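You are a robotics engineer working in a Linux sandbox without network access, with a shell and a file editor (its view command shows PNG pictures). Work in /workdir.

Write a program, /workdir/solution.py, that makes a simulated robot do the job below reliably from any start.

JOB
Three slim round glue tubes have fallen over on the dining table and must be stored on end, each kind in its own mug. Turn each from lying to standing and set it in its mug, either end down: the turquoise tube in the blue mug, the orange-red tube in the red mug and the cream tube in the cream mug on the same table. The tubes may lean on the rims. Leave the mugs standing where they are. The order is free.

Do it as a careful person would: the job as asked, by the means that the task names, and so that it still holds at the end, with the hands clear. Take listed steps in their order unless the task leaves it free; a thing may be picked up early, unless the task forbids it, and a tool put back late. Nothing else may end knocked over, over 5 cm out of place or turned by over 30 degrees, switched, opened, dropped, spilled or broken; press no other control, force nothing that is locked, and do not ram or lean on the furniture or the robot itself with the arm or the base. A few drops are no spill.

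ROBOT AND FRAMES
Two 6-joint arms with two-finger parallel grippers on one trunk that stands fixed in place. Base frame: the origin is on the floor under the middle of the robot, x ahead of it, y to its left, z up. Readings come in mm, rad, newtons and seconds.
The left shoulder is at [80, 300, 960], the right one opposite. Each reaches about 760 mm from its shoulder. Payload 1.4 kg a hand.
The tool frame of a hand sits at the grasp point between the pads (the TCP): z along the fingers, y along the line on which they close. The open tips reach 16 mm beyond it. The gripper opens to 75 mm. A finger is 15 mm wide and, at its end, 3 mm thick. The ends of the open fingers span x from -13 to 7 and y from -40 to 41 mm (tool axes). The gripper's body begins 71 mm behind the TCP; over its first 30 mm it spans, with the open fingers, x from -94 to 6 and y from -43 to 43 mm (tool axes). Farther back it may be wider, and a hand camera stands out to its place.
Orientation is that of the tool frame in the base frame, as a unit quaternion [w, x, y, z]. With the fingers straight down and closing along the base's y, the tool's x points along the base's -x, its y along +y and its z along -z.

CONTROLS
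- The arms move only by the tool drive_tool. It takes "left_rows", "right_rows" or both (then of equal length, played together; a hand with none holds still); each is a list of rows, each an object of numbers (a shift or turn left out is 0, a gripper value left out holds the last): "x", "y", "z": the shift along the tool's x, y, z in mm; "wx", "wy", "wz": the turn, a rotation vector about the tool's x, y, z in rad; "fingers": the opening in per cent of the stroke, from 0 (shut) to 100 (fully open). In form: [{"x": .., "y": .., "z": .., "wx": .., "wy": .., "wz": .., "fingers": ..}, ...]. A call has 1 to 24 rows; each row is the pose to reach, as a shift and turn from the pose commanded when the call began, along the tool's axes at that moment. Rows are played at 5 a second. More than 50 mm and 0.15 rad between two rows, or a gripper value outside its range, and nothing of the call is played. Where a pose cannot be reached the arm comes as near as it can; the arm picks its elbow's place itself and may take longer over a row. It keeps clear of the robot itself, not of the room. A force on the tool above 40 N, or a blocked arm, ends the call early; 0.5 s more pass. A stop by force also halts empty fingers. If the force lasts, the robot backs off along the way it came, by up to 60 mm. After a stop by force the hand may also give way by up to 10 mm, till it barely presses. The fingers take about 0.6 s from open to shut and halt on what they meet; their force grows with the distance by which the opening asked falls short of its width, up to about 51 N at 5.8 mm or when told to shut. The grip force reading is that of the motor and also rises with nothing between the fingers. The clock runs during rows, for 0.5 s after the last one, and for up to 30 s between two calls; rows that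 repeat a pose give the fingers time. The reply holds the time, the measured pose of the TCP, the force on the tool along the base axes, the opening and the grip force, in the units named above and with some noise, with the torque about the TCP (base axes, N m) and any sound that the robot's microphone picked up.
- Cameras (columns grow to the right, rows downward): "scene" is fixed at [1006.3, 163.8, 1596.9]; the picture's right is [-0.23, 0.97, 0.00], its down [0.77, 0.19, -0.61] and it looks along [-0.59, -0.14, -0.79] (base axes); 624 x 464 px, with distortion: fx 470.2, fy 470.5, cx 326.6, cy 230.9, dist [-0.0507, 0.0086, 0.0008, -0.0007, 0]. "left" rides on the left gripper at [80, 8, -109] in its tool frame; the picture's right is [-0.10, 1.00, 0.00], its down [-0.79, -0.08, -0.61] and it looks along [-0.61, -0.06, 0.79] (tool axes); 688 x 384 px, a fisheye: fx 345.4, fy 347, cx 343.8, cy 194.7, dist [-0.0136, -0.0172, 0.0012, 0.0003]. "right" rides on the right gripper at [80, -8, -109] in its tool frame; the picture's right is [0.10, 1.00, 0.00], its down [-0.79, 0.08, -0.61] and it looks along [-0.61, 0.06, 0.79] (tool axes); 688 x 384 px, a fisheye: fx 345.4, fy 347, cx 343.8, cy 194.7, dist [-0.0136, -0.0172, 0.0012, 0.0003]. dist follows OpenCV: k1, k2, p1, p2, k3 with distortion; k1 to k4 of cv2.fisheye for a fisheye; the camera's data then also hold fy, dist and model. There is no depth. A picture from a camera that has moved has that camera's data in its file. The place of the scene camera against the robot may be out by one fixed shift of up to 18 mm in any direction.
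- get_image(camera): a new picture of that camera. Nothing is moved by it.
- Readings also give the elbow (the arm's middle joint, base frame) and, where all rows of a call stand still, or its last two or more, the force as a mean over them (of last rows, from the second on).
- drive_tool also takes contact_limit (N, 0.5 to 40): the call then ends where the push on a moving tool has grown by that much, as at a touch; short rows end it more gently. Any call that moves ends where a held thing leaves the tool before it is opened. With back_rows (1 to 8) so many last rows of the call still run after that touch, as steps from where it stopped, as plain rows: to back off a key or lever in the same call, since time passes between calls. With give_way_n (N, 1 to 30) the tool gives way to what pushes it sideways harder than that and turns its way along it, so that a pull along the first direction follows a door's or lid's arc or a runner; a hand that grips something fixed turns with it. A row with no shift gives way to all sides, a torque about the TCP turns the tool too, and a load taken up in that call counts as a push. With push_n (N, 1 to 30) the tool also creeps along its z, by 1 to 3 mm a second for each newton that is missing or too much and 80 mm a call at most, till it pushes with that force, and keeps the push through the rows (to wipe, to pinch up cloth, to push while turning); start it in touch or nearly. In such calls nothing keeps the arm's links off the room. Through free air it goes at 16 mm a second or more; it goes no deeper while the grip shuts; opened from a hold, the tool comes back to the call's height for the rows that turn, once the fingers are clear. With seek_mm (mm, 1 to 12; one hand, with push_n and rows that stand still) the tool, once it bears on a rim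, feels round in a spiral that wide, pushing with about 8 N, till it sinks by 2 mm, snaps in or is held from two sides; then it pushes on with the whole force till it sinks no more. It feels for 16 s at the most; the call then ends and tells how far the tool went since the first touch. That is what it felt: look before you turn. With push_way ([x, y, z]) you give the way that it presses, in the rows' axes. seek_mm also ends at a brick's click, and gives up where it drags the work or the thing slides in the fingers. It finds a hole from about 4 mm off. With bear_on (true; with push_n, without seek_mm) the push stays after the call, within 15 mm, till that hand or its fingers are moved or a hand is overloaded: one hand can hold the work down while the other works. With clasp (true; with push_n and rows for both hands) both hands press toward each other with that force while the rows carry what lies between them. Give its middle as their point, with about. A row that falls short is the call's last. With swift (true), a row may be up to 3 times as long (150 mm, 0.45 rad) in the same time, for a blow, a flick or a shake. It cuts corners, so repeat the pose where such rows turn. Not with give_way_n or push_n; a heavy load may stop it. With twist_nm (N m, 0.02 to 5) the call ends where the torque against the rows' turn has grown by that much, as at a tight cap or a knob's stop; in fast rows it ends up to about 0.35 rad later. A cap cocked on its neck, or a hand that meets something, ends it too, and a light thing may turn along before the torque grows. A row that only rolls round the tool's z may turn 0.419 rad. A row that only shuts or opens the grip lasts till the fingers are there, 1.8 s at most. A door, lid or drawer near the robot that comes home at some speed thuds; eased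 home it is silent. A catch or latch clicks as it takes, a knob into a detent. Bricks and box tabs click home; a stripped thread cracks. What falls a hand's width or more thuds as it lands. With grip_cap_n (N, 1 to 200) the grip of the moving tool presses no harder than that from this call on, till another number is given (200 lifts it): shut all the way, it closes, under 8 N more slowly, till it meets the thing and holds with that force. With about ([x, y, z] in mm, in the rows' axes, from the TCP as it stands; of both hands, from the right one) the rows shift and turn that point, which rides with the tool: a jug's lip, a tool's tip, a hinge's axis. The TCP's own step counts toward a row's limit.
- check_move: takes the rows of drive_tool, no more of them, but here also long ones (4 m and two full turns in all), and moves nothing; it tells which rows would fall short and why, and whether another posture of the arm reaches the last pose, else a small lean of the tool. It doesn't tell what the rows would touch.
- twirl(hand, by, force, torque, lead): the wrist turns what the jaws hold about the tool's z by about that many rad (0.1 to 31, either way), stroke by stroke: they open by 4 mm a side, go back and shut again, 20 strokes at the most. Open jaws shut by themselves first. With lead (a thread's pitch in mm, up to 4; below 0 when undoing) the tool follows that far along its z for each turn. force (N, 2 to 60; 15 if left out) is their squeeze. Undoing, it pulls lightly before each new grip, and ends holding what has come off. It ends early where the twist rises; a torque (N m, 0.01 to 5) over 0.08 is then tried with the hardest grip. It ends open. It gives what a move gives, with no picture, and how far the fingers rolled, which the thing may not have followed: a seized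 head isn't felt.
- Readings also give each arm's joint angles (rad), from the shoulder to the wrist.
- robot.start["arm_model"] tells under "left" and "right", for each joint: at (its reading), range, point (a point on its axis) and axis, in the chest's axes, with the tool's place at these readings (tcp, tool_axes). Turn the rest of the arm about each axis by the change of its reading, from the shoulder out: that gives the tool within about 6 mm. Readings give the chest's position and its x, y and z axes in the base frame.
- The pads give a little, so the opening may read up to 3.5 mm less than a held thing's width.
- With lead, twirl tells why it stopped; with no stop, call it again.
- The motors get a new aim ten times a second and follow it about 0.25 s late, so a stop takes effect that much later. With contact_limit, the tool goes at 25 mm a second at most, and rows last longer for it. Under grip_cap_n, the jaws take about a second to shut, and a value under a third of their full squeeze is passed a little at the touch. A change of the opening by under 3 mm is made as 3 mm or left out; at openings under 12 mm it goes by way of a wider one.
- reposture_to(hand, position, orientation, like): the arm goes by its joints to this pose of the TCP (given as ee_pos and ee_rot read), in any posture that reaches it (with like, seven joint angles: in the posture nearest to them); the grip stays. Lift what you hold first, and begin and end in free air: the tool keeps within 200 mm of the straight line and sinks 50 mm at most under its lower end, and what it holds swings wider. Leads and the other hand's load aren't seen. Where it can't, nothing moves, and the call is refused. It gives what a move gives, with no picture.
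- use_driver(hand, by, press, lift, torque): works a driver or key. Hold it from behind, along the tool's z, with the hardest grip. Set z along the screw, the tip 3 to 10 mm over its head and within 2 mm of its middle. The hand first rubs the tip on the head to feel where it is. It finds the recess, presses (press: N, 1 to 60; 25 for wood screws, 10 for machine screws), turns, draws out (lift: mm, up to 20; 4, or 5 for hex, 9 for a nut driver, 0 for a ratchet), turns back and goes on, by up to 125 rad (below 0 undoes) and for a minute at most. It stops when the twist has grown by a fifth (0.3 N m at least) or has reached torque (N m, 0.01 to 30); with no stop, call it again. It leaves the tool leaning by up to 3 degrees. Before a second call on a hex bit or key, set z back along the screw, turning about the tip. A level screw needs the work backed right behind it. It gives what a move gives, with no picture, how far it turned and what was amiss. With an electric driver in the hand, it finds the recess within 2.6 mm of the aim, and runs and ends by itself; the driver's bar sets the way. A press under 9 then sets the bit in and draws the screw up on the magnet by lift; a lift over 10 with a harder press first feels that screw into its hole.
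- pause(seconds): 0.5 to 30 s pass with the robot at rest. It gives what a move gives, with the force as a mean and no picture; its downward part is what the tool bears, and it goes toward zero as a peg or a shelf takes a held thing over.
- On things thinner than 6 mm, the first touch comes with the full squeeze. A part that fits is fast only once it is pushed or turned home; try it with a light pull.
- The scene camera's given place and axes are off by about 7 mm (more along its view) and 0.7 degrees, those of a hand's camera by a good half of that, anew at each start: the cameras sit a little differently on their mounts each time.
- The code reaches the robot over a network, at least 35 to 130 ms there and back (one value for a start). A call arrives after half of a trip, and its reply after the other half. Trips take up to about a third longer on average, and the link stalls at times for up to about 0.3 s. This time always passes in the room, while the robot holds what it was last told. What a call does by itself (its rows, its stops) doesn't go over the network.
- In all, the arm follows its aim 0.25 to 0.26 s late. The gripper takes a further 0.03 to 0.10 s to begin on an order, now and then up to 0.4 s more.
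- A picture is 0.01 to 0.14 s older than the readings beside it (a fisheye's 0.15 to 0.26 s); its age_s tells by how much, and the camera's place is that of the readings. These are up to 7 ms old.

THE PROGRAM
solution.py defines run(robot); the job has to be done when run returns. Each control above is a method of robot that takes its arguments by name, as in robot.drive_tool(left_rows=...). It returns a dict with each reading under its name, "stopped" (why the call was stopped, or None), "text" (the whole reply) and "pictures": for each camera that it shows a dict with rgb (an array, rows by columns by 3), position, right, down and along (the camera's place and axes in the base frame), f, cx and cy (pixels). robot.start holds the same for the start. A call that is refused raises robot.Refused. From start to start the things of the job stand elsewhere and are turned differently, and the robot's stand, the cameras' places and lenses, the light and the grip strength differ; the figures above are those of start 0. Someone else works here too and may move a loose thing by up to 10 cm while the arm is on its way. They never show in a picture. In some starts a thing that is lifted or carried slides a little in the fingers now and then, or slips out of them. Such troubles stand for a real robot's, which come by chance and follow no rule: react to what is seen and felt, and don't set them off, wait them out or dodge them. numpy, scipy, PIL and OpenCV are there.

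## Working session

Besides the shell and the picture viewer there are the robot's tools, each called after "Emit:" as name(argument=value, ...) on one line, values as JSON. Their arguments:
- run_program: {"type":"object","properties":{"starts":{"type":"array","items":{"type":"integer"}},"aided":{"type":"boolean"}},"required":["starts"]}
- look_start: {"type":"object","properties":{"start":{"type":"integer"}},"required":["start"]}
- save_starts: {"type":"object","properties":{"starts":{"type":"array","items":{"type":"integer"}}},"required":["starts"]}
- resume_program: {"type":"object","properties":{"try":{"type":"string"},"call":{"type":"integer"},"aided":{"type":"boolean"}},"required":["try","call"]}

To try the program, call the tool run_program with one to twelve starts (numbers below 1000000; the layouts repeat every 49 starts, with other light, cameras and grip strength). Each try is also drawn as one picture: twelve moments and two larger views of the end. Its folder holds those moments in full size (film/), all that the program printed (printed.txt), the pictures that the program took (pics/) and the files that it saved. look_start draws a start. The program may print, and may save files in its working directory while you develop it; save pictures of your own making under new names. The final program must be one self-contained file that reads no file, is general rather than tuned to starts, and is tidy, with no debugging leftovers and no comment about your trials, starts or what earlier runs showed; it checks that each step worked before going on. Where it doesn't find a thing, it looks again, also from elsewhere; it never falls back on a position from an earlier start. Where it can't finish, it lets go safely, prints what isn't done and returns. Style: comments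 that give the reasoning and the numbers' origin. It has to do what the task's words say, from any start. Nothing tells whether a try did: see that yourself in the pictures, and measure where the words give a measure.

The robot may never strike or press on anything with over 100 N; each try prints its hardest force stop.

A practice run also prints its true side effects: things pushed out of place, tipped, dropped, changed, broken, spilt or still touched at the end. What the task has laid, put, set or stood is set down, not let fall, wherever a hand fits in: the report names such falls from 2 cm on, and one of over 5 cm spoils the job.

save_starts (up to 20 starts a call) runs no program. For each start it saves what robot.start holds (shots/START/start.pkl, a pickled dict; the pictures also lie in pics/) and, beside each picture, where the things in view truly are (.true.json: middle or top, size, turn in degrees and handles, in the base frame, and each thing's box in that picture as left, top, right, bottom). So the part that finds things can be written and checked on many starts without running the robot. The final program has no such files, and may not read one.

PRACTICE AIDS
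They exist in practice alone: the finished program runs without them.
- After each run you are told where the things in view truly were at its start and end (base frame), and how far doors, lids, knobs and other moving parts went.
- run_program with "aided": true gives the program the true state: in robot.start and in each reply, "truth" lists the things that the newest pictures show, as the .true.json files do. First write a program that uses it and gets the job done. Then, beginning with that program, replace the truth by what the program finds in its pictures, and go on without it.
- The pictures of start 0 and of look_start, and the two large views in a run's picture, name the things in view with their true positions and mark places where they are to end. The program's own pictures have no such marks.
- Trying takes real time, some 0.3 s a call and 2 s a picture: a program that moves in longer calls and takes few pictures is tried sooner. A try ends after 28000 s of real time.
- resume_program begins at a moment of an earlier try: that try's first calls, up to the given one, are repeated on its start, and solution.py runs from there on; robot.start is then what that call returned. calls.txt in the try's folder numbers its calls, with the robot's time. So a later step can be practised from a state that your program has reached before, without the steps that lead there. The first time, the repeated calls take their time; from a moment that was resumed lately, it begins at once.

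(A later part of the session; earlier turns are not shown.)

View /workdir/v/a.png

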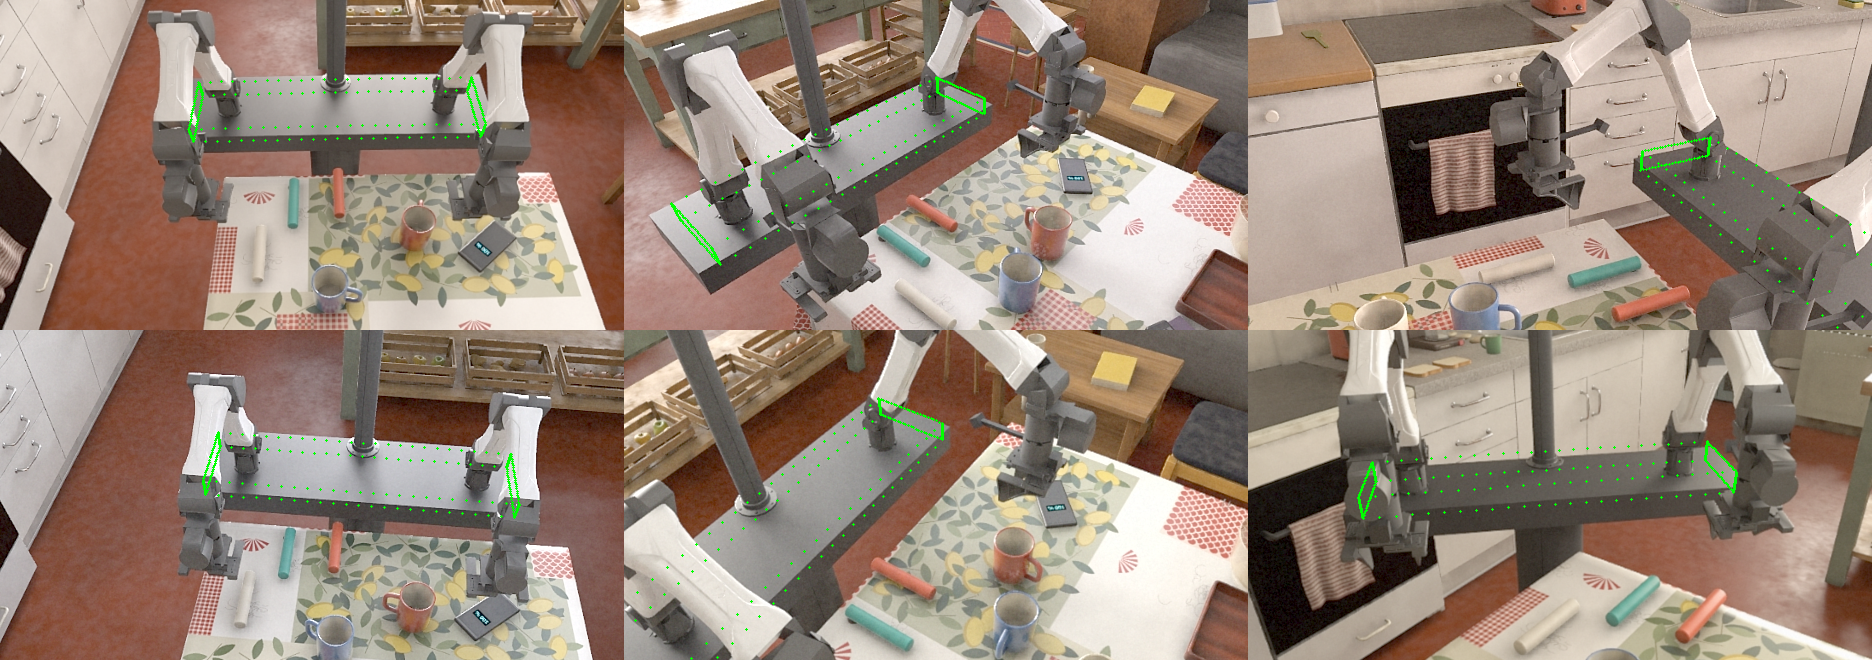

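```bash
cd /workdir && ls -la . src runs && cat src/a_head.py src/b_cam.py
```

```text
.:
total 116
drwxr-xr-x  8 agent agent  4096 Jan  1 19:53 .
drwxr-xr-x 22 root  root   4096 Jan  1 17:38 ..
-rw-r--r--  1 agent agent 12372 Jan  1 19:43 cal.pkl
-rw-r--r--  1 agent agent  1729 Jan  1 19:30 cam.py
-rw-r--r--  1 agent agent  1504 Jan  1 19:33 e1.py
-rw-r--r--  1 agent agent  1160 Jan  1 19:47 e2.py
-rw-r--r--  1 agent agent  2343 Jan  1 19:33 explib.py
-rw-r--r--  1 agent agent  1249 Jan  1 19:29 feas.py
-rw-r--r--  1 agent agent  1588 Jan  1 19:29 kin.py
-rw-r--r--  1 agent agent   149 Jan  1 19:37 lg.py
-rw-r--r--  1 agent agent   603 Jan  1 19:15 montage.py
drwxr-xr-x  2 agent agent  4096 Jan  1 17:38 pics
drwxr-xr-x  8 agent agent  4096 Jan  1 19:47 runs
drwxr-xr-x 51 agent agent  4096 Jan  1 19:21 shots
-rw-r--r--  1 agent agent  5091 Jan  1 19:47 solution.py
drwxr-xr-x  2 agent agent  4096 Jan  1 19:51 src
drwxr-xr-x  3 agent agent  4096 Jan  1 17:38 start0
-rw-r--r--  1 agent agent   747 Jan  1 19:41 t_cal.py
-rw-r--r--  1 agent agent  2118 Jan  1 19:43 t_col.py
-rw-r--r--  1 agent agent  1236 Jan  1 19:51 t_find.py
-rw-r--r--  1 agent agent   981 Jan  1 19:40 t_reg.py
-rw-r--r--  1 agent agent  1260 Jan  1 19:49 t_shape.py
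-rw-r--r--  1 agent agent   683 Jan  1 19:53 t_v.py
drwxr-xr-x  2 agent agent  4096 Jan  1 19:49 v
-rw-r--r--  1 agent agent  1271 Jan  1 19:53 viz.py

runs:
total 32
drwxr-xr-x 8 agent agent 4096 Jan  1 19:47 .
drwxr-xr-x 8 agent agent 4096 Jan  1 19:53 ..
drwxr-xr-x 4 agent agent 4096 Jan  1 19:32 004_start3
drwxr-xr-x 4 agent agent 4096 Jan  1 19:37 005_start3
drwxr-xr-x 4 agent agent 4096 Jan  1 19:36 005_start4
drwxr-xr-x 4 agent agent 4096 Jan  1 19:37 005_start5
drwxr-xr-x 4 agent agent 4096 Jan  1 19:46 006_start11
drwxr-xr-x 4 agent agent 4096 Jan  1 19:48 007_start11

src:
total 36
drwxr-xr-x 2 agent agent 4096 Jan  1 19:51 .
drwxr-xr-x 8 agent agent 4096 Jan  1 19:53 ..
-rw-r--r-- 1 agent agent  763 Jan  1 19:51 a_head.py
-rw-r--r-- 1 agent agent 9979 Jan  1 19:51 b_cam.py
-rw-r--r-- 1 agent agent 8198 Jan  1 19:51 c_find.py
import copy

import cv2
import numpy as np
from scipy.optimize import least_squares
from scipy.spatial.transform import Rotation

TABLE = 760.0
TUBE_LENGTH, TUBE_RADIUS = 150.0, 14.0
MUG_RADIUS, MUG_BORE, MUG_HANDLE = 39.0, 35.0, 78.0
RIM, MUG_FLOOR = TABLE + 94.0, TABLE + 9.0
UP = np.array([0.0, 0.0, 1.0])


def norm(v):
    return np.sqrt(np.einsum("...i,...i", v, v))


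def unit(v):
    return v / (norm(v)[..., None] + 1e-12)


def turn(vector):
    return Rotation.from_rotvec(vector).as_matrix()


def turn_between(a, b):
    """Rotation vector, in base axes, that takes the frame a to the frame b."""
    return Rotation.from_matrix(b @ a.T).as_rotvec()


def heading(angle):
    return np.stack([np.cos(angle), np.sin(angle), np.zeros_like(angle)], -1)


def sample(image, pixels):
    """Values of an image at an array of pixel places; zero outside of it."""
    flat = pixels.reshape(-1, 2).astype(np.float32)
    padded = np.pad(flat, ((0, -len(flat) % 256), (0, 0))).reshape(-1, 256, 2)
    values = cv2.remap(image, padded, None, cv2.INTER_LINEAR).reshape(-1, *image.shape[2:])
    return values[:len(flat)].reshape(pixels.shape[:-1] + image.shape[2:])


def blur(image, sigma):
    return cv2.GaussianBlur(image, (0, 0), sigma)


class View:
    """A picture with the lens and the place of the camera that took it."""

    def __init__(self, picture):
        self.rgb = np.asarray(picture["rgb"], np.float32)
        self.place = np.array(picture["position"], float)
        axes = np.column_stack([picture["right"], picture["down"], picture["along"]])
        self.axes = Rotation.from_matrix(axes).as_matrix()
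        self.focal = np.array([picture["f"], picture.get("fy", picture["f"])])
        self.centre = np.array([picture["cx"], picture["cy"]])
        self.dist = np.array(picture.get("dist", np.zeros(5)), float)
        self.fisheye = picture.get("model") == "fisheye"
        self.pivot = self.place
        # How far each pixel sees before the robot is in the way. A fisheye is dark
        # beyond about 1 rad from its axis.
        self.depth = np.full(self.rgb.shape[:2], 5000, np.float32)
        if self.fisheye:
            rows, columns = np.indices(self.depth.shape)
            self.depth[np.hypot(columns - self.centre[0], rows - self.centre[1]) > 0.96 * self.focal[0]] = 0

    def moved(self, change):
        """The same picture with its camera shifted and turned about the pivot."""
        other, spin = copy.copy(self), turn(change[3:])
        other.pivot = self.pivot + change[:3]
        other.place = other.pivot + spin @ (self.place - self.pivot)
        other.axes = spin @ self.axes
        return other

    def project(self, points):
        x, y, z = np.moveaxis(((points - self.place) @ self.axes).astype(np.float32), -1, 0)
        k = self.dist.astype(np.float32)
        if self.fisheye:
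            r = np.hypot(x, y) + 1e-6
            t = np.minimum(np.arctan2(r, z), 1.4)
            s = t * t
            scale = t * (1 + s * (k[0] + s * (k[1] + s * (k[2] + s * k[3])))) / r
            u, v = x * scale, y * scale
        else:
            z = np.maximum(z, 0.5 * np.hypot(x, y) + 1e-6)
            x, y = x / z, y / z
            s = x * x + y * y
            scale = 1 + s * (k[0] + s * (k[1] + s * k[4]))
            u = x * scale + 2 * k[2] * x * y + k[3] * (s + 2 * x * x)
            v = y * scale + 2 * k[3] * x * y + k[2] * (s + 2 * y * y)
        return np.stack([u * self.focal[0] + self.centre[0], v * self.focal[1] + self.centre[1]], -1)

    def on_table(self, rays):
        way = rays @ self.axes.T
        return self.place + way * ((TABLE - self.place[2]) / np.minimum(way[:, 2:], -0.05))

    def sees(self, points, pixels=None):
        pixels = self.project(points) if pixels is None else pixels
        return sample(self.depth, pixels) > norm(points - self.place)

    def hide_balls(self, centres, radii):
        ranges = norm(centres - self.place)
        ahead = (centres - self.place) @ self.axes[:, 2] > 0.3 * ranges
        cover = np.full_like(self.depth, 5000)
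        for i in np.argsort(-ranges):
            if ahead[i]:
                size = 1.1 * self.focal[0] * radii[i] / ranges[i]
                cv2.circle(cover, self.project(centres[i]).astype(int).tolist(), int(size), float(ranges[i]), -1)
        self.depth = np.minimum(self.depth, cover)

    def hide_solid(self, corners):
        """Hides the convex solid with these corners; its edges bend in a fisheye."""
        share = np.linspace(0, 1, 6)[:, None, None, None]
        pixels = self.project(corners[:, None] * share + corners[None] * (1 - share))
        cv2.fillConvexPoly(self.depth, cv2.convexHull(pixels.reshape(-1, 2).astype(np.int32)), 0)

    def develop(self, white):
        """Works out the colours, against the cloth's white, and the edges."""
        self.white = white
        log = np.log(blur(self.rgb, 0.7) / white + 0.06).astype(np.float32)
        # Brightness, red against green, green against blue: as logarithms, the last
        # two stay the same in light and shade.
        self.colour = np.dstack([log.mean(-1), log[..., 0] - log[..., 1], log[..., 1] - log[..., 2]])
        weighted = self.colour * np.float32([1.0, 1.0, 1.5])
        dx, dy = (cv2.Sobel(weighted, -1, *order, scale=1 / 8) for order in ((1, 0), (0, 1)))
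        xx, yy, xy = (dx * dx).sum(-1), (dy * dy).sum(-1), (dx * dy).sum(-1)
        # Each edge as the doubled angle of its gradient, with a length near 1 on its crest
        # however faint it is; 0.015 a pixel is about the grain.
        strongest = cv2.dilate(xx + yy, np.ones((3, 3))) + 0.015 ** 2
        self.edges = np.dstack([xx - yy, 2 * xy]) / strongest[..., None]

    def outline(self, points, tangents, edges):
        """From -1 to 1: how well an edge runs along each tangent; and whether it is in sight."""
        pixels = self.project(points)
        dx, dy = np.moveaxis(self.project(points + tangents) - pixels, -1, 0)
        found = sample(edges, pixels)
        fit = (found[..., 0] * (dy * dy - dx * dx) - found[..., 1] * 2 * dx * dy) / (dx * dx + dy * dy + 1e-9)
        return fit, self.sees(points, pixels)

    def tint(self, points, likeness):
        pixels = self.project(points)
        return sample(likeness, pixels), self.sees(points, pixels)


MAP_STEP = 2.0
MAP = np.stack(np.meshgrid(np.arange(150, 950, MAP_STEP), np.arange(-450, 500, MAP_STEP),
                           [TABLE], indexing="ij"), -1)[:, :, 0]


def cloth_white(view):
    """The white of the cloth: of all on the table, it is the brightest in blue."""
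    spots = MAP[::3, ::3]
    values = sample(blur(view.rgb, 0.7), view.project(spots))[view.sees(spots)]
    values = values[values.max(1) < 252]
    low, high = np.percentile(values[:, 2], [85, 97])
    return np.median(values[(values[:, 2] >= low) & (values[:, 2] <= high)], 0)


def carried_white(scene, view):
    """The same white in another picture, from the part of the table that both show."""
    spots = MAP[::4, ::4].reshape(-1, 3)
    spots = spots[scene.sees(spots) & view.sees(spots) & (unit(view.place - spots)[:, 2] > 0.4)]
    if len(spots) < 100:
        return np.percentile(view.rgb[view.depth > 0].mean(-1), 90) * np.ones(3)
    theirs, ours = (sample(blur(v.rgb, 2), v.project(spots)) + 1 for v in (scene, view))
    bright = theirs[:, 1] > np.median(theirs[:, 1])
    return scene.white * np.median(ours[bright] / theirs[bright], 0)


def pattern_map(view):
    """The table top as seen from above, in contrasts that don't depend on the light."""
    pixels = view.project(MAP)
    flat = blur(sample(np.log(blur(view.rgb, 1.0 if view.fisheye else 0.3) + 12), pixels), 0.7)
    seen = view.sees(MAP, pixels) & (unit(view.place - MAP)[..., 2] > 0.35)
    return flat - cv2.blur(flat, (19, 19)), seen


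def peak(three):
    """Where the parabola through three values has its top, from the middle one."""
    return 0.5 * (three[2] - three[0]) / max(2 * three[1] - three[0] - three[2], 1e-6)


def match_pattern(scene, scene_map, view, reach):
    """Rays of both cameras to the same spots of the cloth, or None."""
    (ours, ours_seen), (theirs, theirs_seen) = pattern_map(view), scene_map
    half, reach = 13, int(reach / MAP_STEP)
    box = np.ones((2 * half + 1, 2 * half + 1), np.uint8)
    usable = cv2.erode(ours_seen.astype(np.uint8), box, borderValue=0) & theirs_seen
    usable &= cv2.blur((ours ** 2).sum(-1), box.shape) > 0.08 ** 2
    theirs = np.pad(theirs, ((reach, reach), (reach, reach), (0, 0)))
    spots = np.argwhere(usable[::10, ::10]) * 10
    pairs = []
    for i, j in spots[::len(spots) // 200 + 1]:
        patch = ours[i - half:i + half + 1, j - half:j + half + 1]
        window = theirs[i - half:i + half + 2 * reach + 1, j - half:j + half + 2 * reach + 1]
        fit = cv2.matchTemplate(window, patch, cv2.TM_CCOEFF_NORMED)
        a, b = np.unravel_index(fit.argmax(), fit.shape)
        if fit[a, b] > 0.55 and 0 < min(a, b) and max(a, b) < 2 * reach:
            shift = [a - reach + peak(fit[a - 1:a + 2, b]), b - reach + peak(fit[a, b - 1:b + 2]), 0]
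            pairs.append([MAP[i, j], MAP[i, j] + MAP_STEP * np.array(shift)])
    if len(pairs) < 15:
        return None
    # Two maps of one plane differ by a homography; what stands on the table drops out.
    pairs = np.array(pairs)
    _, good = cv2.findHomography(pairs[:, 0, :2], pairs[:, 1, :2], cv2.RANSAC, 3.0)
    if good is None or good.sum() < 15:
        return None
    pairs = pairs[good[:, 0] > 0]
    return unit(pairs[:, 0] - view.place) @ view.axes, unit(pairs[:, 1] - scene.place) @ scene.axes


SCENE_DOUBT = np.array([12, 12, 12, 0.01, 0.01, 0.01])
HAND_DOUBT = np.array([5, 5, 5, 0.05, 0.05, 0.05])


def align(scene, views, scene_too=False, reaches=(60, 12)):
    """Changes of pose (scene first) with which all views show the cloth in the same place."""
    doubt = np.concatenate([SCENE_DOUBT * (1 if scene_too else 1e-4)] + [HAND_DOUBT] * len(views))
    change = np.zeros(len(doubt))

    def posed(x):
        return [v.moved(c) for v, c in zip([scene] + views, (x * doubt).reshape(-1, 6))]

    def misfit(x):
        top, *rest = posed(x)
        gaps = [(v.on_table(m[0]) - top.on_table(m[1]))[:, :2].ravel() / 2.0
                for v, m in zip(rest, matches) if m]
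        return np.concatenate(gaps + [x])

    for reach in reaches:
        top, *rest = posed(change)
        scene_map = pattern_map(top) if scene_too else scene.pattern
        matches = [match_pattern(top, scene_map, v, reach) for v in rest]
        change = least_squares(misfit, change, max_nfev=12).x
    scene_change, *changes = (change * doubt).reshape(-1, 6)
    return scene_change, [c if m else None for c, m in zip(changes, matches)]
```

```bash
cd /workdir && cat src/c_find.py t_find.py feas.py kin.py explib.py lg.py viz.py montage.py
```

```text
def near(value, middle, width):
    return np.exp(-0.5 * ((value - middle) / width) ** 2)


def above(value, low, high):
    return np.clip((value - low) / (high - low), 0, 1)


def likeness(view, what):
    """From 0 to 1 for each pixel: how much it has the colour of the named thing."""
    light, red, yellow = np.moveaxis(view.colour, -1, 0)
    if what == "turquoise tube":
        return above(-red, 0.2, 0.45) * near(yellow, 0.0, 0.2)
    if what == "orange-red tube":
        return above(red, 0.35, 0.6) * near(yellow, 0.22, 0.2) * above(light, -1.6, -1.1)
    if what == "cream tube":
        return near(red, 0.02, 0.05) * near(yellow, 0.06, 0.09) * above(light, -1.1, -0.5)
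    if what == "blue mug":
        return above(-yellow, 0.04, 0.16) * above(-red, -0.2, -0.05)
    if what == "red mug":
        return above(red, 0.18, 0.45)
    if what == "cream mug":
        return near(red, 0.05, 0.07) * near(yellow, 0.14, 0.14) * above(light, -1.2, -0.6)
    return near(red, 0.05, 0.06) * near(yellow, 0.12, 0.1) * above(light, -1.9, -1.4)


def average(value, seen):
    """Mean over the last axis of what is in sight; it fades when under half of it is."""
    return (value * seen).sum(-1) / np.maximum(seen.sum(-1), 0.5 * seen.shape[-1])


class Evidence:
    """What one picture says for a thing of one kind at any number of poses."""

    def __init__(self, view, what):
        self.view, self.what = view, what
        self.sharp = (view.edges, likeness(view, what).astype(np.float32))
        self.soft = (1.5 * blur(view.edges, 2.0 if view.fisheye else 1.2), blur(self.sharp[1], 1.0))
        if what.endswith("mug"):
            self.lining = likeness(view, "lining").astype(np.float32)

    def tube_parts(self, centre, axis, soft=False):
        view, (edges, colour) = self.view, self.soft if soft else self.sharp
        centre, axis = centre[:, None], axis[:, None]
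        side = unit(np.cross(axis, centre - view.place))
        front = np.cross(axis, side)
        line = centre + np.linspace(-66, 66, 6 if soft else 14)[:, None] * axis
        flanks = [view.outline(line + s * TUBE_RADIUS * side, axis, edges) for s in (1, -1)]
        arc = np.array([-0.5, 0.5] if soft else [-0.9, -0.45, 0, 0.45, 0.9])[:, None]
        ends = []
        for s in (1, -1):
            # The outline is the near half of an end that faces away, else the far half.
            # The ends are rounded off by about 1 mm.
            end = centre + s * (TUBE_LENGTH / 2 - 0.5) * axis
            out = -front * np.sign(((view.place - end) * s * axis).sum(-1, keepdims=True))
            ends.append(view.outline(end + (TUBE_RADIUS - 1) * (np.cos(arc) * out + np.sin(arc) * side),
                                     np.cos(arc) * side - np.sin(arc) * out, edges))
        inner = np.concatenate([line + s * TUBE_RADIUS * side for s in (0.45, -0.45)], 1)
        outer = np.concatenate([line + s * TUBE_RADIUS * side for s in (1.6, -1.6)], 1)
        inside, seen = view.tint(inner, colour)
        crossing, _ = view.outline(line, axis, edges)
        return dict(flanks=np.array([average(*f) for f in flanks]), ends=np.array([average(*e) for e in ends]),
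                    inside=average(inside, seen), outside=average(*view.tint(outer, colour)),
                    crossing=np.maximum(-crossing, 0).mean(-1), seen=seen.mean(-1),
                    ends_seen=np.array([e[1].mean(-1) for e in ends]))

    def tube(self, centre, axis, soft=False):
        p = self.tube_parts(centre, axis, soft)
        outline = 0.4 * p["flanks"].mean(0) + 0.25 * p["flanks"].min(0) + 0.35 * p["ends"].mean(0)
        if self.what == "cream tube":
            return outline * p["inside"] + 0.2 * (p["inside"] - 1) - p["crossing"]
        return 0.6 * outline * p["inside"] + 0.4 * (p["inside"] - p["outside"])

    def mug(self, middle, soft=False):
        view, (edges, colour) = self.view, self.soft if soft else self.sharp
        rim = np.column_stack([middle[:, :2], np.full(len(middle), RIM)])[:, None]
        towards = view.place - rim
        facing = np.arctan2(towards[..., 1], towards[..., 0])
        round_ = np.linspace(0, 2 * np.pi, 12 if soft else 32, endpoint=False)
        out, along = heading(round_), heading(round_ + np.pi / 2)
        bore = average(*view.outline(rim + MUG_BORE * out, along, edges))
        lip = average(*view.outline(rim + MUG_RADIUS * out, along, edges))
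        lining = average(*view.tint(rim + 24 * out[::2], self.lining))
        drop = np.linspace(15, 70, 3 if soft else 6)[:, None] * UP
        spread = np.arccos(np.minimum(MUG_RADIUS / norm(towards[..., :2]), 1))
        walls = np.concatenate([rim + MUG_RADIUS * heading(facing + s * spread) - drop for s in (1, -1)], 1)
        wall = average(*view.outline(walls, UP, edges))
        faces = np.concatenate([rim + MUG_RADIUS * heading(facing + s * spread) - drop[:-1]
                                for s in (-0.6, 0, 0.6)], 1)
        glaze = average(*view.tint(faces, colour))
        return (0.45 * bore + 0.3 * lip + 0.25 * wall) * (0.4 + 0.6 * lining) * np.minimum(0.2 + 1.4 * glaze, 1)


def climb(score, start, spread, rounds=7, size=150):
    """The best parameters near the start: draws at random, then again about the best draws."""
    draw = np.random.default_rng(0)
    best, cover = np.array(start, float), np.diag(np.square(spread))
    middle = best
    for _ in range(rounds):
        tries = np.vstack([best, middle, middle + draw.standard_normal((size, len(best))) @ np.linalg.cholesky(cover).T])
        values = score(tries)
        order = np.argsort(-values)
        best, value, good = tries[order[0]], values[order[0]], tries[order[:size // 8]]
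        middle, cover = good.mean(0), 0.15 * cover + np.atleast_2d(np.cov(good.T))
    return best, value


def peaks(poses, values, count, apart):
    """The best few poses that lie apart from each other."""
    found = []
    while len(found) < count and len(poses):
        found.append(poses[values.argmax()])
        far = norm(poses[:, :2] - found[-1][:2]) > apart
        poses, values = poses[far], values[far]
    return found


def grid(step, height, about=None, reach=None):
    spots = MAP[::int(step / MAP_STEP), ::int(step / MAP_STEP)].reshape(-1, 3) + (height - TABLE) * UP
    return spots if about is None else spots[norm(spots[:, :2] - about[:2]) < reach]


def lying(poses):
    """Middles and axes of tubes that lie on the table at (x, y, heading)."""
    return np.column_stack([poses[:, :2], np.full(len(poses), TABLE + TUBE_RADIUS)]), heading(poses[:, 2])


def search_lying(view, what, about=None, reach=None):
    """Likely (score, pose) of a lying tube, best first."""
    clue = Evidence(view, what)
    spots = grid(6, TABLE + TUBE_RADIUS, about, reach)
    spots = spots[np.multiply(*view.tint(spots, clue.soft[1])) > 0.35]
    angles = np.arange(0, np.pi, np.pi / 30)
    poses = np.column_stack([np.repeat(spots[:, :2], len(angles), 0), np.tile(angles, len(spots))])
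    # A cheap sieve first: the colour and both flanks at three places along the tube.
    centre, axis = lying(poses)
    line = centre[:, None] + np.array([-55, 0, 55])[:, None] * axis[:, None]
    keep = average(*view.tint(line, clue.soft[1])) > 0.4
    poses, line, axis = poses[keep], line[keep], axis[keep, None]
    side = TUBE_RADIUS * unit(np.cross(axis, line[:, :1] - view.place))
    flanks = np.minimum(*(average(*view.outline(line + s * side, axis, clue.soft[0])) for s in (1, -1)))
    poses = poses[np.argsort(-flanks)[:4000]]
    if not len(poses):
        return []
    found = [climb(lambda p: clue.tube(*lying(p)), pose, [4, 4, 0.04])[::-1]
             for pose in peaks(poses, clue.tube(*lying(poses), soft=True), 4, 25)]
    return sorted(found, key=lambda f: -f[0])


def search_mug(view, what, about=None, reach=None):
    """Likely (score, middle) of a mug, best first."""
    clue = Evidence(view, what)
    spots = grid(4, RIM, about, reach)
    spots = spots[view.sees(spots)][:, :2]
    if not len(spots):
        return []
    found = [climb(clue.mug, spot, [2.5, 2.5], 4, 60)[::-1] for spot in peaks(spots, clue.mug(spots, soft=True), 4, 25)]
    return sorted(found, key=lambda f: -f[0])
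for f in ('a_head','b_cam','c_find'): exec(open(f'src/{f}.py').read())
import pickle,time,sys
from feas import truth
np.set_printoptions(precision=2,suppress=True,linewidth=200)
cal=pickle.load(open('cal.pkl','rb'))
TN=['turquoise tube','orange-red tube','cream tube']; MN=['blue mug','red mug','cream mug']
R={}
for s in range(49):
    d=pickle.load(open(f'shots/{s}/start.pkl','rb')); v=View(d['pictures']['scene']).moved(cal[s][0]); T,M=truth(s)
    v.develop(cloth_white(v))
    for k in range(3):
        for name,fn,c in((TN[k],search_lying,T[k][0]),(MN[k],search_mug,M[k][0])):
            t=time.time(); f=fn(v,name); t=time.time()-t
            e=[norm(p[:2]-c[:2]) for _,p in f]
            good=[(a,p) for (a,p),x in zip(f,e) if x<15]; bad=[a for (a,p),x in zip(f,e) if x>60]
            g=good[0][0] if good else -1; b=max(bad+[0])
            R.setdefault(name,[]).append((g,b,e[0],t,*(f[0][1][:2]-c[:2])))
            if g<b+0.12 or e[0]>10: print(s,name,[(round(a,2),(p[:2]-c[:2]).round()) for a,p in f[:3]])
for n in R:
    A=np.array(R[n]); print(n,'true',np.percentile(A[:,0],[0,10,50]),'false',np.percentile(A[:,1],[50,90,100]),'err',np.percentile(A[:,2],[50,90,100]),'t',A[:,3].mean().round(2),np.median(A[:,4:],0))
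import json,pickle,numpy as np
from kin import *
d=pickle.load(open('shots/0/start.pkl','rb'))
arms={s:Arm(d,s) for s in('left','right')}
def truth(s):
    t=json.load(open(f'/workdir/shots/{s}/pics/000_scene.true.json'))['things']
    tubes=[x for x in t if x['name']=='glue tube']; mugs=[x for x in t if x['name']=='mug']
    T=[(np.array(x['centre']),np.array([-np.sin(np.radians(x['yaw'])),np.cos(np.radians(x['yaw'])),0])) for x in tubes]
    M=[(np.array(x['centre'])-19.5*np.array([np.cos(np.radians(x['yaw'])),np.sin(np.radians(x['yaw'])),0]),np.radians(x['yaw'])) for x in mugs]
    return T,M
if __name__=='__main__':
  for s in range(49):
    T,M=truth(s); o=[]
    for k in range(3):
        c,u=T[k]; m=M[k][0]
        for side in (['right'],['left'],['right'])[k] if s!=33 else ['left','right']:
            a=arms[side]; ok=[]
            for al in range(0,60,5):
                r=np.radians(al); z=-u*np.sin(r)-np.array([0,0,np.cos(r)]); y=np.cross([0,0,1],u)
                R=np.column_stack([np.cross(y,z),y,z])
                q,f=a.ik(c+55*u+[0,0,6],R)
                if f: ok.append(al)
            o.append(f"{side[0]} amax {max(ok) if ok else None} dist {np.linalg.norm(m[:2]-a.pt[0][:2]):.0f}")
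    print(s,' | '.join(o))
import numpy as np
from scipy.spatial.transform import Rotation as Rot
def rot(axis, a):
    x,y,z=axis; c,s=np.cos(a),np.sin(a); K=np.array([[0,-z,y],[z,0,-x],[-y,x,0]])
    return np.eye(3)+s*K+(1-c)*K@K
def unit(v): v=np.asarray(v,float); return v/np.linalg.norm(v)
def rotvec(R): return Rot.from_matrix(R).as_rotvec()
def quat_R(q): return Rot.from_quat([q[1],q[2],q[3],q[0]]).as_matrix()
J=[0,1,3,4,5,6]
class Arm:
    def __init__(s,start,side):
        m=start['arm_model'][side]; c=np.array(start['chest position'])
        s.q0=np.array(m['at'])[J]; s.rng=np.array(m['range'])[J]
        s.pt=np.array(m['point'])[J]+c; s.ax=np.array([unit(m['axis'][j]) for j in J])
        s.tcp=np.array(m['tcp'])+c; s.R0=Rot.from_matrix(np.array(m['tool_axes']).T).as_matrix()
    def fk(s,q,full=False):
        R=np.eye(3); t=np.zeros(3); P=[];A=[]
        for i in range(6):
            p=R@s.pt[i]+t; a=R@s.ax[i]; P.append(p);A.append(a)
            Q=rot(a,q[i]-s.q0[i]); R=Q@R; t=Q@(t-p)+p
        out=(R@s.tcp+t,R@s.R0)
        return out+(np.array(P),np.array(A)) if full else out
    def ik(s,p,R,q=None,it=60):
        q=(s.q0 if q is None else q).copy()
        for _ in range(it):
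            pp,RR,P,A=s.fk(q,True)
            e=np.r_[p-pp,200*rotvec(R@RR.T)]
            if np.linalg.norm(e)<0.3: return q,True
            Jm=np.vstack([np.cross(A,pp-P).T,200*A.T])
            dq=np.linalg.solve(Jm.T@Jm+100*np.eye(6),Jm.T@e)
            dq*=min(1,0.4/np.abs(dq).max())
            q=np.clip(q+dq,np.maximum(s.rng[:,0],[-9,-9,0.26,-9,-9,-9]),s.rng[:,1])
        return q,False
import pickle
np.set_printoptions(precision=1,suppress=True,linewidth=200)
LOG=[]
class Hand:
    def __init__(s,robot,side):
        s.r=robot; s.side=side; s.arm=Arm(robot.start,side); s.take(robot.start)
    def take(s,d):
        s.d=d; s.p=np.array(d[s.side+'_ee_pos']); s.R=quat_R(d[s.side+'_ee_rot']); s.q=np.array(d[s.side+'_joint angles'])[J]
    def show(s,tag,p,R):
        d=s.d
        print(tag,'t',d['time'],'at',s.p,'err',s.p-p,'rot',np.degrees(rotvec(s.R@R.T)),'F',d[s.side+'_force'],'open',d[s.side+'_opening'],d[s.side+'_finger_force'],'stop',(d['stopped'] or '')[:60], 'q',s.q.round(2).tolist())
    def play(s,poses,fingers=None,tag='',**kw):
        for i in range(0,len(poses),24):
            rows=[]
            for p,R in poses[i:i+24]:
                t=s.R.T@(p-s.p); w=rotvec(s.R.T@R)
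                row=dict(zip(['x','y','z','wx','wy','wz'],map(float,np.r_[t,w])))
                if fingers is not None: row['fingers']=fingers
                rows.append(row)
            d=s.r.drive_tool(**{s.side+'_rows':rows},**kw); s.take(d)
            if d['stopped']: break
        if tag: s.show(tag,p,R)
        return d
    def line(s,p,R=None,step=30,**kw):
        R=s.R if R is None else R; p=np.array(p,float)
        w=rotvec(R@s.R.T); n=int(max(1,np.ceil(np.linalg.norm(p-s.p)/step),np.ceil(np.linalg.norm(w)/0.11)))
        return s.play([(s.p+(p-s.p)*k/n,Rot.from_rotvec(w*k/n).as_matrix()@s.R) for k in range(1,n+1)],**kw)
    def joint(s,p,R,tag='',fix=1):
        p=np.array(p,float); q,ok=s.arm.ik(p,R,s.q)
        if not ok: print('NO IK',tag,p); return False
        n=int(max(1,np.ceil(np.abs(q-s.q).max()/0.07),np.ceil(np.linalg.norm(p-s.p)/25),np.ceil(np.linalg.norm(rotvec(R@s.R.T))/0.09)))
        s.play([s.arm.fk(s.q+(q-s.q)*k/n) for k in range(1,n+1)],tag=tag)
        for _ in range(fix): s.line(p,R,tag=tag+' fix')
        return True
def snap(robot,tag,cams):
    o={}
    for c in cams:
        d=robot.get_image(camera=c); o[c]=d
    LOG.append((tag,o)); pickle.dump(LOG,open('log.pkl','wb')); return d
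def frame(z,y):
    z=unit(z); y=unit(np.array(y)-z*np.dot(y,z)); return np.column_stack([np.cross(y,z),y,z])
def pitched(az,tilt):
    az,tilt=np.radians([az,tilt]); u=np.array([np.cos(az),np.sin(az),0])
    return frame(u*np.sin(tilt)-np.array([0,0,np.cos(tilt)]),np.cross([0,0,1],u))
import pickle,cv2,numpy as np
def load(p): return pickle.load(open(p+'/log.pkl','rb'))
def bgr(d,c): return d['pictures'][c]['rgb'][...,::-1].copy()
import numpy as np, cv2
def crop(v,c,size=100,k=3,draws=(),img=None):
    u=v.project(np.array(c,float)); o=u-size/2
    src=np.clip(v.rgb[...,::-1],0,255).astype(np.uint8) if img is None else img
    im=cv2.warpAffine(src,np.array([[k,0,-o[0]*k],[0,k,-o[1]*k]],float),(int(size*k),int(size*k)),flags=cv2.INTER_CUBIC)
    for P,col in draws:
        for p in (v.project(P).reshape(-1,2)-o)*k: cv2.circle(im,(int(round(p[0])),int(round(p[1]))),1,col,-1)
    return im
def edgeimg(v):
    e=v.edges; h=(np.arctan2(e[...,1],e[...,0])/2/np.pi%1*180).astype(np.uint8); m=np.clip(np.hypot(e[...,0],e[...,1])*255,0,255).astype(np.uint8)
    return cv2.cvtColor(np.dstack([h,np.full_like(h,255),m]),cv2.COLOR_HSV2BGR)
def tube_pts(v,c,u):
    c=np.array(c,float); s=np.cross(u,c-v.place); s/=np.linalg.norm(s); f=np.cross(u,s); a=np.linspace(0,2*np.pi,14)[:,None]
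    return np.vstack([c+np.linspace(-75,75,12)[:,None]*u+g*14*s for g in(1,-1)]+[c+g*75*u+14*(np.cos(a)*s+np.sin(a)*f) for g in (1,-1)])
def mug_pts(m):
    a=np.linspace(0,2*np.pi,30)[:,None]; r=np.hstack([np.cos(a),np.sin(a),0*a])
    return np.vstack([np.r_[m[:2],854]+R*r for R in (35,39)]+[np.r_[m[:2],760]+39*r[::2]])
def grey(x): return cv2.cvtColor(np.clip(x*255,0,255).astype(np.uint8),cv2.COLOR_GRAY2BGR)
import sys, cv2, numpy as np
def montage(paths, out, cols=3, scale=1.0, labels=None):
    ims=[cv2.imread(p) if isinstance(p,str) else p for p in paths]
    h=max(i.shape[0] for i in ims); w=max(i.shape[1] for i in ims)
    rows=(len(ims)+cols-1)//cols
    M=np.zeros((rows*h,cols*w,3),np.uint8)
    for k,i in enumerate(ims):
        i=i.copy()
        if labels: cv2.putText(i,str(labels[k]),(5,20),0,0.7,(0,255,255),2)
        M[k//cols*h:k//cols*h+i.shape[0],k%cols*w:k%cols*w+i.shape[1]]=i
    if scale!=1: M=cv2.resize(M,None,fx=scale,fy=scale,interpolation=cv2.INTER_AREA)
    cv2.imwrite(out,M)
```

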